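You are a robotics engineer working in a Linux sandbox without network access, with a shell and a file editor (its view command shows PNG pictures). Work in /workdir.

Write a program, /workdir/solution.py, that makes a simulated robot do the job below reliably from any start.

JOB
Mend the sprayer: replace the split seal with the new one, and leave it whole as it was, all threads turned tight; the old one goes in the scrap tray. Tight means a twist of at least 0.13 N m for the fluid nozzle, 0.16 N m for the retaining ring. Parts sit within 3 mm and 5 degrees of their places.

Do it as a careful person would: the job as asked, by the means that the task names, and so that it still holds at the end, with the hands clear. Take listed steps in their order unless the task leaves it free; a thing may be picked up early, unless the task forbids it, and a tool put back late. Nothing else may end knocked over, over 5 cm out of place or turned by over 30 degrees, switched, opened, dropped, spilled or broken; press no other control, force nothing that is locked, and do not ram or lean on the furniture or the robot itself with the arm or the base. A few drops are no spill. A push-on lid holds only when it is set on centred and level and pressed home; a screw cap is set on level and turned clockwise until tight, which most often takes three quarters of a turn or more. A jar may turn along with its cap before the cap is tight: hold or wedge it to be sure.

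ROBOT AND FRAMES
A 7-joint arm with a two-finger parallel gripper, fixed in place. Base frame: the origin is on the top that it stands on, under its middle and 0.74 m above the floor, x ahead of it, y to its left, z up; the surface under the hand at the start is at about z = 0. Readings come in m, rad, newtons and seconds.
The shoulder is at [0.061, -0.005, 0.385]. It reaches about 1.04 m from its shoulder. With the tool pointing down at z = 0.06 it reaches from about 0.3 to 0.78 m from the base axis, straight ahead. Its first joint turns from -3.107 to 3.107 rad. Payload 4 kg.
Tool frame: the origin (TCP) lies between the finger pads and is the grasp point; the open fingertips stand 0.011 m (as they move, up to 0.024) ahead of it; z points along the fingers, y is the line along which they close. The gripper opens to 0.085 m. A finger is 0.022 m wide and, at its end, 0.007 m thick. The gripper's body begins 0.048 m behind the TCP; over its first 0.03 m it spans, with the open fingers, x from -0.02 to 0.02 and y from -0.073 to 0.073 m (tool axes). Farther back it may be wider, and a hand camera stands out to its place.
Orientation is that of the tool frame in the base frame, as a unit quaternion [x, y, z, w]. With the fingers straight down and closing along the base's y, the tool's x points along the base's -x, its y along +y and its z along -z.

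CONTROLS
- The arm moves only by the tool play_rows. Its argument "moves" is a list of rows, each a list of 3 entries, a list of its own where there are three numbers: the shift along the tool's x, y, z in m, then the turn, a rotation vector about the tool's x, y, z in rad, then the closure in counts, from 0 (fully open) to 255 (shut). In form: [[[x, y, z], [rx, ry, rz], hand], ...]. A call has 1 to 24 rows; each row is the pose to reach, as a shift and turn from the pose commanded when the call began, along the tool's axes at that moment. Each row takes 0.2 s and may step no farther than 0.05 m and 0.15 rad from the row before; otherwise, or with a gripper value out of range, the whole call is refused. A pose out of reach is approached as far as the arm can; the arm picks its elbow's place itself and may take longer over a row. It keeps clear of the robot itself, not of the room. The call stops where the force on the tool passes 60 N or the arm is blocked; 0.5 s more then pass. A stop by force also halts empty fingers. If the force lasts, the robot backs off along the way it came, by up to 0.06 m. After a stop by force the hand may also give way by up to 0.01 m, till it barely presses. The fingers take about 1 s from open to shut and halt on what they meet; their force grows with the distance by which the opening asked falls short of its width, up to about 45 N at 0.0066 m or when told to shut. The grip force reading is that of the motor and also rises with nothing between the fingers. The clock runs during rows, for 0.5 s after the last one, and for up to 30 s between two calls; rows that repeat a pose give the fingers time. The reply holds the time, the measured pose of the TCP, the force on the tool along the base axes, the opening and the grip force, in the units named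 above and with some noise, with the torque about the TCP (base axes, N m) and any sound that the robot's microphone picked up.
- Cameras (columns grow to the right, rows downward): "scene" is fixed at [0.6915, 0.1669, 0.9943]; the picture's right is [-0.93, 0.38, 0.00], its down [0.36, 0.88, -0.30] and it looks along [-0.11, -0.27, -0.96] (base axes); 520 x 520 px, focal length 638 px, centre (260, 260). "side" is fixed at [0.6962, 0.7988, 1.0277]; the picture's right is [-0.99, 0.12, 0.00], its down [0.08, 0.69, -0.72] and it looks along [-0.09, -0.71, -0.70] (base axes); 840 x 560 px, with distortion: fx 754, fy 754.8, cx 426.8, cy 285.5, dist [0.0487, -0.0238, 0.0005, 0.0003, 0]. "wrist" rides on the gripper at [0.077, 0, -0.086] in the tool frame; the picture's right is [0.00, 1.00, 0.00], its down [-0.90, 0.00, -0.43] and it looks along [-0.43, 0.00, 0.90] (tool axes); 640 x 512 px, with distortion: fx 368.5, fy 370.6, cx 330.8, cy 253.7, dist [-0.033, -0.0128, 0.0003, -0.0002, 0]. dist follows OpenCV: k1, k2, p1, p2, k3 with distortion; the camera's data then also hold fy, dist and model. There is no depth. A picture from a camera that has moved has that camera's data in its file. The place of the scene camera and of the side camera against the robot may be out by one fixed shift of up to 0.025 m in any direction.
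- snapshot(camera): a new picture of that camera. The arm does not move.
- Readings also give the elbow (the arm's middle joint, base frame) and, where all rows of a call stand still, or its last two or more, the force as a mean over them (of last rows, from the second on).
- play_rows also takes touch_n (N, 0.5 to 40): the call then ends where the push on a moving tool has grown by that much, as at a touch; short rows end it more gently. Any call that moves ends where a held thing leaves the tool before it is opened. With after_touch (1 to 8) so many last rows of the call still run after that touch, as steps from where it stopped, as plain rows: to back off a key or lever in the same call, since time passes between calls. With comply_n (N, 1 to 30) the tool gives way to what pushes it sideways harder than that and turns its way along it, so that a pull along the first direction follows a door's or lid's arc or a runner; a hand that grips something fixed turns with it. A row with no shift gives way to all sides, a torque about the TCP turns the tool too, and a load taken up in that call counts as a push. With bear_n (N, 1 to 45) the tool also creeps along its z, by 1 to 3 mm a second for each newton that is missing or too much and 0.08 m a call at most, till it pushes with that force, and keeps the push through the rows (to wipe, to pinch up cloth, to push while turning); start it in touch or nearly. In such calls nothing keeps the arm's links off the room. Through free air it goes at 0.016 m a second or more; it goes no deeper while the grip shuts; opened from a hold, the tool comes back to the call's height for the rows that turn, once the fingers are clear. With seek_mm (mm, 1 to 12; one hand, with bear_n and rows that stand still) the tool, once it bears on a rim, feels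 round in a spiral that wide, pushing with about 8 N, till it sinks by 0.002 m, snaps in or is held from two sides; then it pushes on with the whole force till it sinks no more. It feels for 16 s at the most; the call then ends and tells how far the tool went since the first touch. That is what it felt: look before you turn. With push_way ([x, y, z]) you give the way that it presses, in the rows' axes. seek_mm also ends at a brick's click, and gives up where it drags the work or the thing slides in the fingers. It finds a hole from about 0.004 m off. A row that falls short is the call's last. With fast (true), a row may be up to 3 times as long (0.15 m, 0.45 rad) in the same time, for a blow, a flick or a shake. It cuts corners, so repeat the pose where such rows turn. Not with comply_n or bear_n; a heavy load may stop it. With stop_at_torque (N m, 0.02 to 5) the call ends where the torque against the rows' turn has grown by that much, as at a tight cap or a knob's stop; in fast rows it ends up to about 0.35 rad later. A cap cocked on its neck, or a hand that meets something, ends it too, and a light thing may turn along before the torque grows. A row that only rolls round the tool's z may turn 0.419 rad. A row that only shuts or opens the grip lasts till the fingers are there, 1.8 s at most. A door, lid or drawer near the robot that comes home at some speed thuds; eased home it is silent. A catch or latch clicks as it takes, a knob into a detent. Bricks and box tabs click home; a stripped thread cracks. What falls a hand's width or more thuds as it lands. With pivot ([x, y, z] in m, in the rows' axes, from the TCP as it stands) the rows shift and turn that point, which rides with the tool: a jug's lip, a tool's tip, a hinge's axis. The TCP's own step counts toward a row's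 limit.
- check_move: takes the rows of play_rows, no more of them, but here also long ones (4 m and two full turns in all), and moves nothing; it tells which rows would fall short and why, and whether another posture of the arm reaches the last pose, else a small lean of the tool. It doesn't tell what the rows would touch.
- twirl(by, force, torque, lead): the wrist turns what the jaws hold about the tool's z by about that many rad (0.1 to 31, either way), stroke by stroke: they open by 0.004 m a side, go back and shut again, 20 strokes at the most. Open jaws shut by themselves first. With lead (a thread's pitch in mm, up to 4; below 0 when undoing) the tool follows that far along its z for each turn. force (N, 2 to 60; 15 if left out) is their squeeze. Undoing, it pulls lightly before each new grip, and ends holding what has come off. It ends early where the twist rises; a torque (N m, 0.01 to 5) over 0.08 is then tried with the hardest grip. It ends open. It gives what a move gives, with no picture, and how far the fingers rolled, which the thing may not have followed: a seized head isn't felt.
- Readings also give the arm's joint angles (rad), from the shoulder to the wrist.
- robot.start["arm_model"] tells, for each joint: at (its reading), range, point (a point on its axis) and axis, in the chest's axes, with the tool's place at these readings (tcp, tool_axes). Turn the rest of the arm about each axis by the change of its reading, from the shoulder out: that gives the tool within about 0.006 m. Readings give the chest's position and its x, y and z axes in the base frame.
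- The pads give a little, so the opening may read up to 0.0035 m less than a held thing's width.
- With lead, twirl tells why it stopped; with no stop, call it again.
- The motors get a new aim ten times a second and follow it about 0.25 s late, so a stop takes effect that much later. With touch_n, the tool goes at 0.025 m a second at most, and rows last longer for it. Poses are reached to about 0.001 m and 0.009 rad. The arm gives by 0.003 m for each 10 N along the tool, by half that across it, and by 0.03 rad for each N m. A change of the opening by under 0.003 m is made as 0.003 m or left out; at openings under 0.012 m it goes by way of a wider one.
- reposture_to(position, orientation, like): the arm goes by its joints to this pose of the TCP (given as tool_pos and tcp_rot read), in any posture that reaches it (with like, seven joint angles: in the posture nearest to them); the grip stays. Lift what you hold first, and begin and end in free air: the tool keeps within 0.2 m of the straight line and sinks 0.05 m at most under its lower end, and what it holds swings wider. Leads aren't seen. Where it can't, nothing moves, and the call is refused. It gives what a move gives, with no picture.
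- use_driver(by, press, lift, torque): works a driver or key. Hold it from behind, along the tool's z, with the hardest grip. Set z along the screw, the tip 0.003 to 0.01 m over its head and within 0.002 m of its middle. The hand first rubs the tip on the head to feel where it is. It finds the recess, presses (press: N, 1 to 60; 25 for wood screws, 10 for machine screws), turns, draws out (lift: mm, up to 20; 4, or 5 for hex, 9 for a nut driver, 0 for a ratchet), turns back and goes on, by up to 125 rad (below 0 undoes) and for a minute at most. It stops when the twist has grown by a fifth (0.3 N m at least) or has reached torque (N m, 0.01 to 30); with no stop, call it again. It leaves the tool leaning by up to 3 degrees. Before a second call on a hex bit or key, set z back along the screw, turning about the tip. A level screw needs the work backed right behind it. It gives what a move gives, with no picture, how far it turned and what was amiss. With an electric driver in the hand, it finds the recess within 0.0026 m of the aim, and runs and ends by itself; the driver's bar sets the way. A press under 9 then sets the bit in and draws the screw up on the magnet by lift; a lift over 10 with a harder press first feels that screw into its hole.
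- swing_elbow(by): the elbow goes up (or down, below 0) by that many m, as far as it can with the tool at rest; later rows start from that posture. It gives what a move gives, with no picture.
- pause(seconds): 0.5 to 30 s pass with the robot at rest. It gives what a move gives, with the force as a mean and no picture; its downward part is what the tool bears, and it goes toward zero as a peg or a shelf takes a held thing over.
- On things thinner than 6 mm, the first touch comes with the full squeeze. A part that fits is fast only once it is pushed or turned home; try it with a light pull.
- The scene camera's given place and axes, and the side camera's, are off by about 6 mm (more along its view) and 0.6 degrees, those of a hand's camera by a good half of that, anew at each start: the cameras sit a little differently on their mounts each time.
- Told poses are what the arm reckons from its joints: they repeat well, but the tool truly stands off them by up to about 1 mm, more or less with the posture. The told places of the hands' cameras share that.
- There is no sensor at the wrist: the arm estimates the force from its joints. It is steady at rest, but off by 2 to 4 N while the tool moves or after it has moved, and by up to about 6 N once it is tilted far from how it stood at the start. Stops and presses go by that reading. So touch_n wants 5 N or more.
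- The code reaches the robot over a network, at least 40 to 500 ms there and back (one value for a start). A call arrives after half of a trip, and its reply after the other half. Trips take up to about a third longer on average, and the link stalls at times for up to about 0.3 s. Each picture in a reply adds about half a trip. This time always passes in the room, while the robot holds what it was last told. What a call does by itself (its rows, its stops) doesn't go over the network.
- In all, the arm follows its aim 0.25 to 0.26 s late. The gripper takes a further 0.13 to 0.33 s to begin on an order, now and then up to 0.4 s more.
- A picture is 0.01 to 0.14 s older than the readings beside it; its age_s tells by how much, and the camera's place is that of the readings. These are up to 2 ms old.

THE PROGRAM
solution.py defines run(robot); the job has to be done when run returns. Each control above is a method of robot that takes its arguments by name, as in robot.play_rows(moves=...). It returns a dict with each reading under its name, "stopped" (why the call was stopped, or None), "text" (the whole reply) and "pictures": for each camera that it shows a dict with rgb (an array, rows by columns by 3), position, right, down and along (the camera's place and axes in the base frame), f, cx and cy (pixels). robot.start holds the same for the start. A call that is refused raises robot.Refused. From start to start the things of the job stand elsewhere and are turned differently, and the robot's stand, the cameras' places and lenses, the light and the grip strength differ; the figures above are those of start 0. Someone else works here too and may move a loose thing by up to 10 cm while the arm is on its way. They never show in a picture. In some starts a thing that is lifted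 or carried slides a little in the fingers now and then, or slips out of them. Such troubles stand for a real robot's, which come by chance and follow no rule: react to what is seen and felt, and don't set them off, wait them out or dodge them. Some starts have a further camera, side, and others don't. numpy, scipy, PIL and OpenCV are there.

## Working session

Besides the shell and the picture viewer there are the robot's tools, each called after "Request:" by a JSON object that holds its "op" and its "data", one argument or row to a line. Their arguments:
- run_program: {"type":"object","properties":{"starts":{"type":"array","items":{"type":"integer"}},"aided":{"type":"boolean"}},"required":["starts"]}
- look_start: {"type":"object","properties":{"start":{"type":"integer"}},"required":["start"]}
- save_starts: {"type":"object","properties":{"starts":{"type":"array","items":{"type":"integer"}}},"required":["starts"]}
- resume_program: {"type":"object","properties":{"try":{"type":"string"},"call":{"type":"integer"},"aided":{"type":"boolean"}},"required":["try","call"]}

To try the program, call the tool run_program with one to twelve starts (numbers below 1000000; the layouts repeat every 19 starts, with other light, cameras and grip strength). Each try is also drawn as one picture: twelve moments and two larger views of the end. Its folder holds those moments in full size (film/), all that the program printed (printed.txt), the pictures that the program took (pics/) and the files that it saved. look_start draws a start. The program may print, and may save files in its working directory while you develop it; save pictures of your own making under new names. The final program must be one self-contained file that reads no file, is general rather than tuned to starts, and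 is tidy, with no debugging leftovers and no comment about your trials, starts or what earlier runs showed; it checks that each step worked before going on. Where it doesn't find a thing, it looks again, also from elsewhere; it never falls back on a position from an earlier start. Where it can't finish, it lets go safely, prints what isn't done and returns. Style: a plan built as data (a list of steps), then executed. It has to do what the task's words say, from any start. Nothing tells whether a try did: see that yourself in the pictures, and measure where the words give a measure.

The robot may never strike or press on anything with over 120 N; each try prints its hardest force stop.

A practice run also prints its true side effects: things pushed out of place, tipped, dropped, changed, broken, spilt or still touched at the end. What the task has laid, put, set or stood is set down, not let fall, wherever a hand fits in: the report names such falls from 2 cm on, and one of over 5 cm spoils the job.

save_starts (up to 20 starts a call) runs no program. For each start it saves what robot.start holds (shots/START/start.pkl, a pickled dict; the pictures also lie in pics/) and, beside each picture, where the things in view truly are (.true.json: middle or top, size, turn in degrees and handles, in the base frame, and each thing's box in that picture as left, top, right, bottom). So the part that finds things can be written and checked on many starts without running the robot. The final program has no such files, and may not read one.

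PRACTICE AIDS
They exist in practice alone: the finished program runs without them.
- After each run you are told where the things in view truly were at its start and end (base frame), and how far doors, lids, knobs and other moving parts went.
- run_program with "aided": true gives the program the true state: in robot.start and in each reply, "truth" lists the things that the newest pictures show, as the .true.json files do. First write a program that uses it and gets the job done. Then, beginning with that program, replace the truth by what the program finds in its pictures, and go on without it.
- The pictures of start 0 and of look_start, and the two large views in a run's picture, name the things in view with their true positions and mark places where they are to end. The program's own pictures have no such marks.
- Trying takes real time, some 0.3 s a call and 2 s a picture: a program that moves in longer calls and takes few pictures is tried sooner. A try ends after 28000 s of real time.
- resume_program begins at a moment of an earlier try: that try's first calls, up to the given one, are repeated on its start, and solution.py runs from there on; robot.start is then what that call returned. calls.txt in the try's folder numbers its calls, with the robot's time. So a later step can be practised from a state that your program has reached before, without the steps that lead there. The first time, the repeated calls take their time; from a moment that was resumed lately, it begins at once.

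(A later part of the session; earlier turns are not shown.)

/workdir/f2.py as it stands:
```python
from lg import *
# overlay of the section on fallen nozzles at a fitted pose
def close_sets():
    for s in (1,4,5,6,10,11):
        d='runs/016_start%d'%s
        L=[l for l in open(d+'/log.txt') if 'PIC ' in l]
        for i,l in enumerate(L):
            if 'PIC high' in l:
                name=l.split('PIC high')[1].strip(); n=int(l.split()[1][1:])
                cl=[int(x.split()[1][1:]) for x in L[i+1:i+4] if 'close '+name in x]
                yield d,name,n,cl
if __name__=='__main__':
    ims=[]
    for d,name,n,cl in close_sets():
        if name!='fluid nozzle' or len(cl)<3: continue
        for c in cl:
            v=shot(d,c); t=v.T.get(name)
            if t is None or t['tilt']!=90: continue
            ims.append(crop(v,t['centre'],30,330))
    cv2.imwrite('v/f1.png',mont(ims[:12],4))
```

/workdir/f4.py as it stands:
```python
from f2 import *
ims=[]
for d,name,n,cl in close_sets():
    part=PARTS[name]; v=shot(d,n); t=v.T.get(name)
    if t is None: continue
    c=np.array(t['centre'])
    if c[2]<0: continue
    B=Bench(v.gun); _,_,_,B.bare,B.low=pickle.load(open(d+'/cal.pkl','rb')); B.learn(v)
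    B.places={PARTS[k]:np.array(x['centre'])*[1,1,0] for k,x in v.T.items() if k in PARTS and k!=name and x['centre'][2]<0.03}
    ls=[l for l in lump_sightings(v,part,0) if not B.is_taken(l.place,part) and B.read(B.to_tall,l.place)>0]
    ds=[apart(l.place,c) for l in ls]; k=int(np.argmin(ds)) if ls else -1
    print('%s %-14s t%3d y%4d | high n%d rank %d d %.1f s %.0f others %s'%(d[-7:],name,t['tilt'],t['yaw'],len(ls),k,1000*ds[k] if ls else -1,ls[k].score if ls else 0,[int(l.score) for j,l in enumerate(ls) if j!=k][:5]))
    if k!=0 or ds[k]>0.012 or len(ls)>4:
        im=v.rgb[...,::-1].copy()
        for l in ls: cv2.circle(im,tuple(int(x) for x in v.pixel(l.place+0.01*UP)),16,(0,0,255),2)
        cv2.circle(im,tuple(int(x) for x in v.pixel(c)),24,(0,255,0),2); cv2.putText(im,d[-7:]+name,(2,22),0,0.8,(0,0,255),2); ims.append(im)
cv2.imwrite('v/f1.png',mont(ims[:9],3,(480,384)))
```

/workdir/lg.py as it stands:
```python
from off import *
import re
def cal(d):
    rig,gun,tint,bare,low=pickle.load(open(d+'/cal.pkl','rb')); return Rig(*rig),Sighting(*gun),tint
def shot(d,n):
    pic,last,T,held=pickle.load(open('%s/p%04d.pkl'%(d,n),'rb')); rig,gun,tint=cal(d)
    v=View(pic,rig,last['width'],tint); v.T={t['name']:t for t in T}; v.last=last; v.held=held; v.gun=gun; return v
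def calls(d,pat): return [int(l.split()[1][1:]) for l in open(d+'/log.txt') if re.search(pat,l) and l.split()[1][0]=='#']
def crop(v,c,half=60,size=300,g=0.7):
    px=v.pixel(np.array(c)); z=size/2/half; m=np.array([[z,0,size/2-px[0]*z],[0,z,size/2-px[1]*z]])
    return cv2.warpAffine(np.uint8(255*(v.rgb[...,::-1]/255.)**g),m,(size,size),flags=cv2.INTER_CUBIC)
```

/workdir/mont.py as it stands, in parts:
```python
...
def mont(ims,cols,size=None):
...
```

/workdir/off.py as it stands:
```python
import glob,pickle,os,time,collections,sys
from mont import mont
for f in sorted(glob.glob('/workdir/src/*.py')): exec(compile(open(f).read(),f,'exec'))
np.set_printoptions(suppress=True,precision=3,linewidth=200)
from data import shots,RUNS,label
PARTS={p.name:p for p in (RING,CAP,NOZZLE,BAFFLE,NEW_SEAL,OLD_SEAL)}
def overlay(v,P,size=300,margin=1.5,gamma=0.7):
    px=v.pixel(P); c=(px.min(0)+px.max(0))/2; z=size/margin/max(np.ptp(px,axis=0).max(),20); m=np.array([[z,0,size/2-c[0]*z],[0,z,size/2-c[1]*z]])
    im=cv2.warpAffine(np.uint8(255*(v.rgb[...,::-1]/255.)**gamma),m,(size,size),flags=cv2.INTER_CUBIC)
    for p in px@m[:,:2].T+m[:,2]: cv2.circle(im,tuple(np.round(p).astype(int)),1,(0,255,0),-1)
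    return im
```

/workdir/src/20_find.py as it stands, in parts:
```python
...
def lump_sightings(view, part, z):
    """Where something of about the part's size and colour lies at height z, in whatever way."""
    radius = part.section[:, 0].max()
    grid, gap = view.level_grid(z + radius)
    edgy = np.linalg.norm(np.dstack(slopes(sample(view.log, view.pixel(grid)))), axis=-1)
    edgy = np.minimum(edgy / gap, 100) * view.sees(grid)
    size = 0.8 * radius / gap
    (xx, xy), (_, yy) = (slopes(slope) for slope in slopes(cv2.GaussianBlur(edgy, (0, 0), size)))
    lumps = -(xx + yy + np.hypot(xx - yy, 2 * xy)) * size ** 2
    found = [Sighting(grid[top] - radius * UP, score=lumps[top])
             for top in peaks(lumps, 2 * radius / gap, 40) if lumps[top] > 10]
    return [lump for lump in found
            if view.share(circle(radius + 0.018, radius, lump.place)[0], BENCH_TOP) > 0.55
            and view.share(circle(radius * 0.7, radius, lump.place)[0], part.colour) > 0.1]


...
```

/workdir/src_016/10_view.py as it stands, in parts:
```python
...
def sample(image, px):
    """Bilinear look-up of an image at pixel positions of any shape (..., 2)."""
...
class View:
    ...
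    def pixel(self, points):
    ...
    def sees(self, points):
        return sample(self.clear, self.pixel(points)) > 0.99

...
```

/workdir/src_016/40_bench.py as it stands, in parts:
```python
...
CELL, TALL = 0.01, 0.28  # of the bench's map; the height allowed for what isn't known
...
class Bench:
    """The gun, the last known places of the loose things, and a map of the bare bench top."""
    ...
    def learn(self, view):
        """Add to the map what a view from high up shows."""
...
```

View /workdir/v/f1.png

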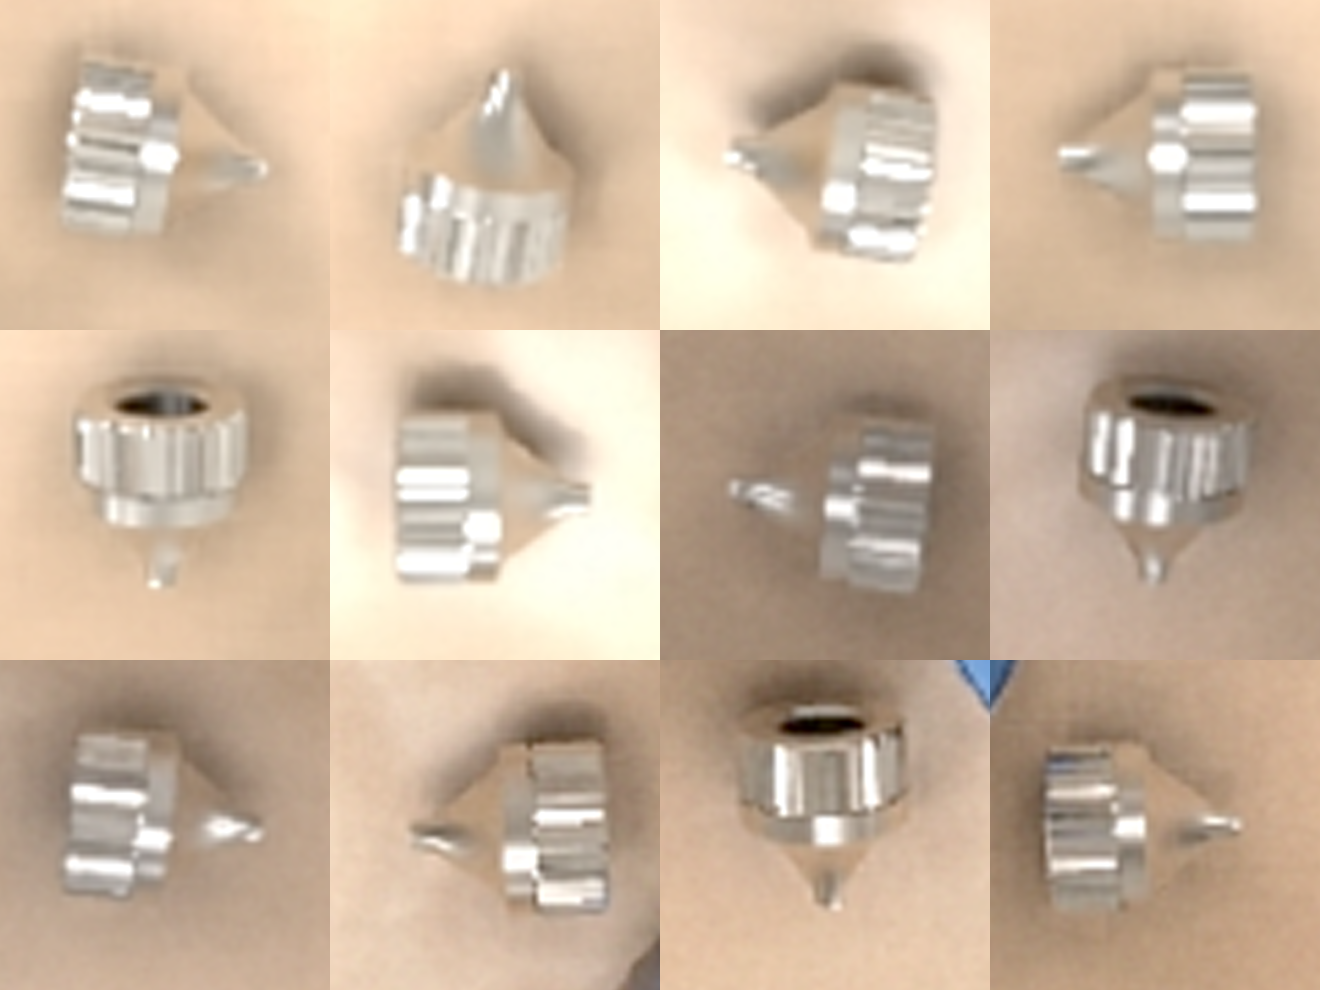

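```bash
cd /workdir && sed -i 's|edgy = np.minimum(edgy / gap, 100) \* view.sees(grid)|edgy = np.float32(np.minimum(edgy / gap, 100) * view.sees(grid))|' src/20_find.py && python f4.py | awk '$0!~/n[12] rank 0 d [0-9]\./'
```

```text
_start1 fluid nozzle   t127 y-156 | high n7 rank 0 d 1.2 s 39 others [21, 18, 17, 15, 12]
_start1 air cap        t 99 y-140 | high n1 rank 0 d 75.9 s 30 others []
_start1 retaining ring t180 y  38 | high n1 rank 0 d 10.0 s 35 others []
_start1 retaining ring t  0 y  41 | high n1 rank 0 d 16.7 s 37 others []
_start4 fluid nozzle   t 90 y  69 | high n18 rank 0 d 4.5 s 44 others [39, 39, 37, 30, 30]
_start4 retaining ring t180 y 112 | high n11 rank 0 d 10.8 s 36 others [30, 24, 23, 22, 22]
_start4 air baffle     t  0 y 155 | high n16 rank 1 d 1.3 s 43 others [47, 36, 27, 25, 25]
_start4 fluid nozzle   t 90 y  79 | high n20 rank 1 d 6.1 s 41 others [43, 39, 39, 32, 31]
_start4 air cap        t 99 y  57 | high n14 rank 1 d 4.6 s 30 others [34, 30, 28, 26, 25]
_start4 air baffle     t  0 y 145 | high n16 rank 0 d 1.3 s 45 others [44, 28, 26, 26, 24]
_start4 fluid nozzle   t  0 y  61 | high n26 rank 18 d 122.4 s 25 others [37, 33, 32, 31, 30]
_start5 fluid nozzle   t  0 y 120 | high n5 rank 0 d 2.5 s 35 others [21, 21, 19, 16]
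_start5 fluid nozzle   t 90 y  72 | high n7 rank 0 d 6.4 s 43 others [32, 27, 18, 15, 12]
_start5 air cap        t180 y  -8 | high n1 rank 0 d 11.8 s 25 others []
_start5 fluid nozzle   t127 y  54 | high n5 rank 0 d 7.9 s 44 others [26, 17, 15, 11]
_start6 fluid nozzle   t  0 y -55 | high n4 rank 0 d 3.0 s 40 others [25, 20, 18]
_start6 air cap        t 99 y -80 | high n1 rank 0 d 389.0 s 34 others []
_start6 retaining ring t180 y 167 | high n1 rank 0 d 10.4 s 31 others []
_start6 air baffle     t  0 y  38 | high n3 rank 0 d 2.8 s 42 others [13, 11]
_start6 fluid nozzle   t127 y-146 | high n6 rank 0 d 6.8 s 40 others [37, 25, 13, 12, 11]
_start6 retaining ring t180 y 174 | high n1 rank 0 d 817.4 s 23 others []
_start6 fluid nozzle   t127 y-154 | high n6 rank 0 d 7.7 s 44 others [39, 28, 15, 15, 10]
start10 fluid nozzle   t 90 y -34 | high n4 rank 0 d 5.9 s 34 others [19, 17, 14]
start10 air baffle     t180 y -46 | high n3 rank 0 d 4.0 s 43 others [33, 12]
start10 fluid nozzle   t127 y -26 | high n8 rank 2 d 135.9 s 23 others [33, 33, 21, 21, 15]
start11 fluid nozzle   t 90 y-144 | high n5 rank 0 d 2.5 s 43 others [25, 23, 21, 15]
start11 air baffle     t 90 y -65 | high n3 rank 0 d 2.1 s 38 others [15, 12]
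```

View /workdir/v/f1.png

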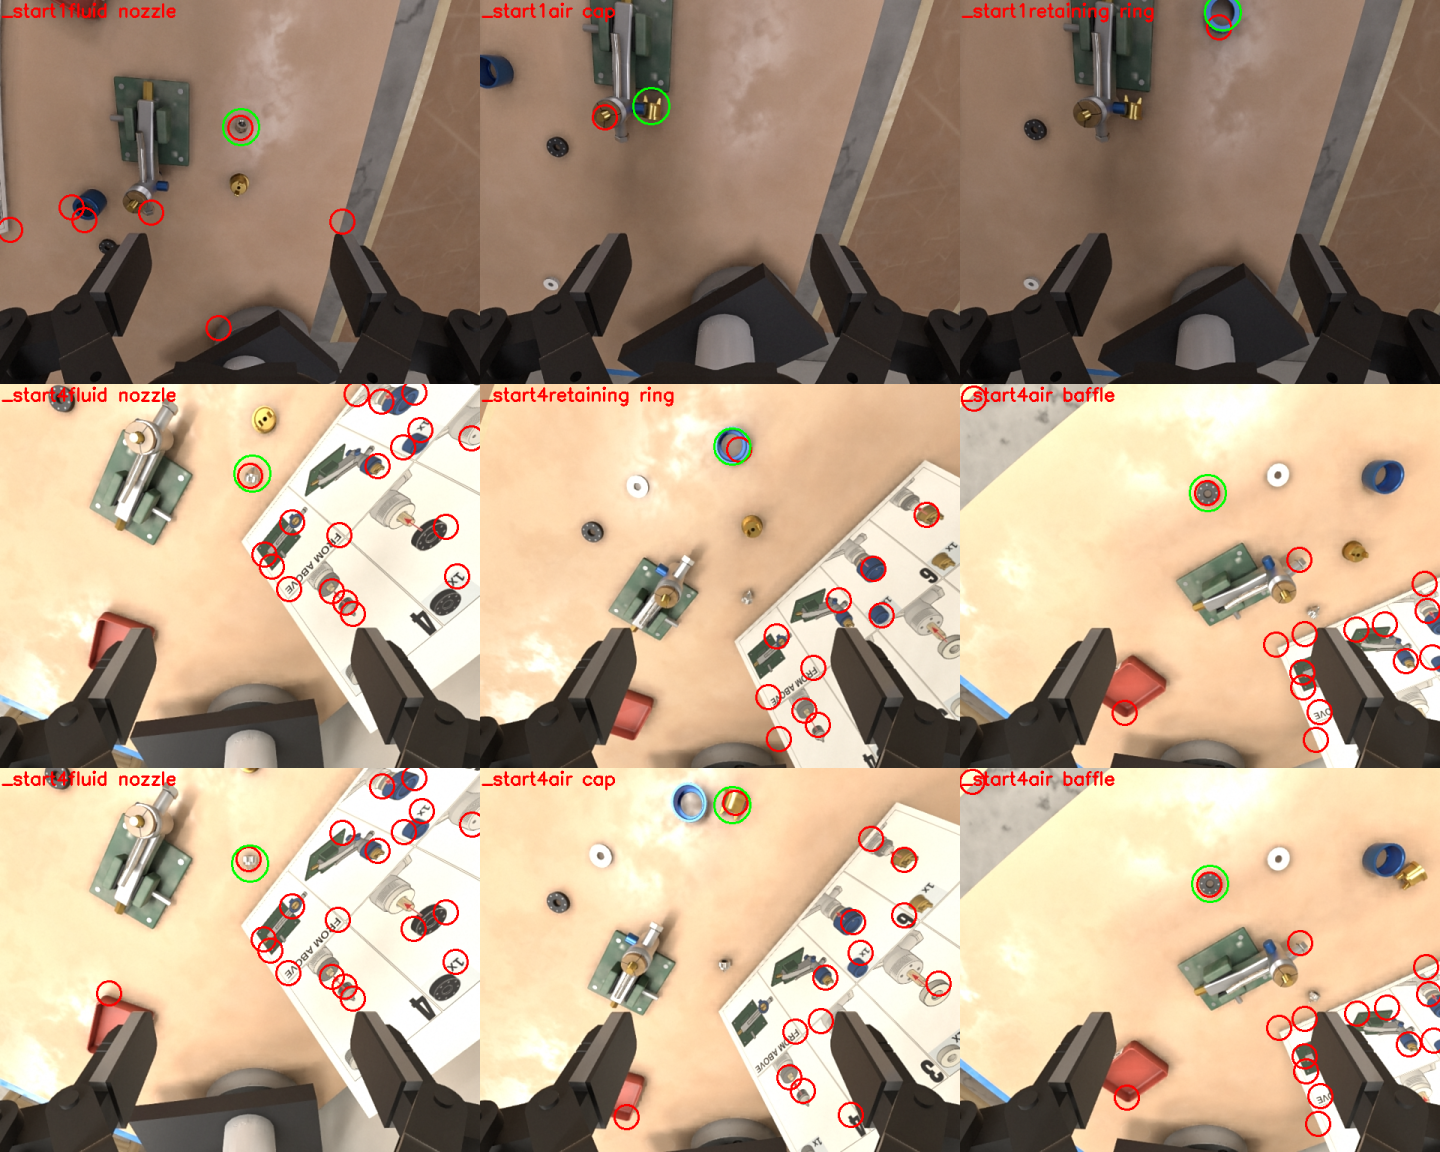

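```bash
cd /workdir && cat > f5.py <<'E'
from lg import *
ims=[]
for d in sorted(glob.glob('runs/01[56]_start*')):
    if not os.path.exists(d+'/cal.pkl'): continue
    n=calls(d,'GUN')[0]; ps=sorted(int(os.path.basename(p)[1:5]) for p in glob.glob(d+'/p*.pkl')); ps=[p for p in ps if p<=n][-8:]
    vs=[shot(d,p) for p in ps]; B=Bench(vs[0].gun)
    for v in vs: B.learn(v)
    col=np.zeros(B.cells.shape); cnt=np.zeros(B.cells.shape[:2])
    for v in (vs[k] for k in (0,1,2,6,7)):
        m=v.sees(B.cells); col+=sample(v.rgb,v.pixel(B.cells))*m[...,None]; cnt+=m
    im=np.uint8(col/np.maximum(cnt,1)[...,None])[...,::-1].copy()
    im[~B.bare]=im[~B.bare]*0.6+np.array([100,0,0]); im[B.to_tall<0]=im[B.to_tall<0]*0.6+np.array([0,0,100])
    i,j=np.int32((B.gun.place-B.cells[0,0])[:2]/CELL); im=np.pad(im,((55,55),(55,55),(0,0)))[i:i+110,j:j+110][::-1,::-1]
    im=cv2.resize(im,(275,275),interpolation=cv2.INTER_NEAREST); cv2.putText(im,d[5:]+' %.2f'%cal(d)[2][1],(2,14),0,0.5,(255,255,255),1); ims.append(im)
cv2.imwrite('v/f1.png',mont(ims,6))
E
python f5.py
```

```text
(no output)
```

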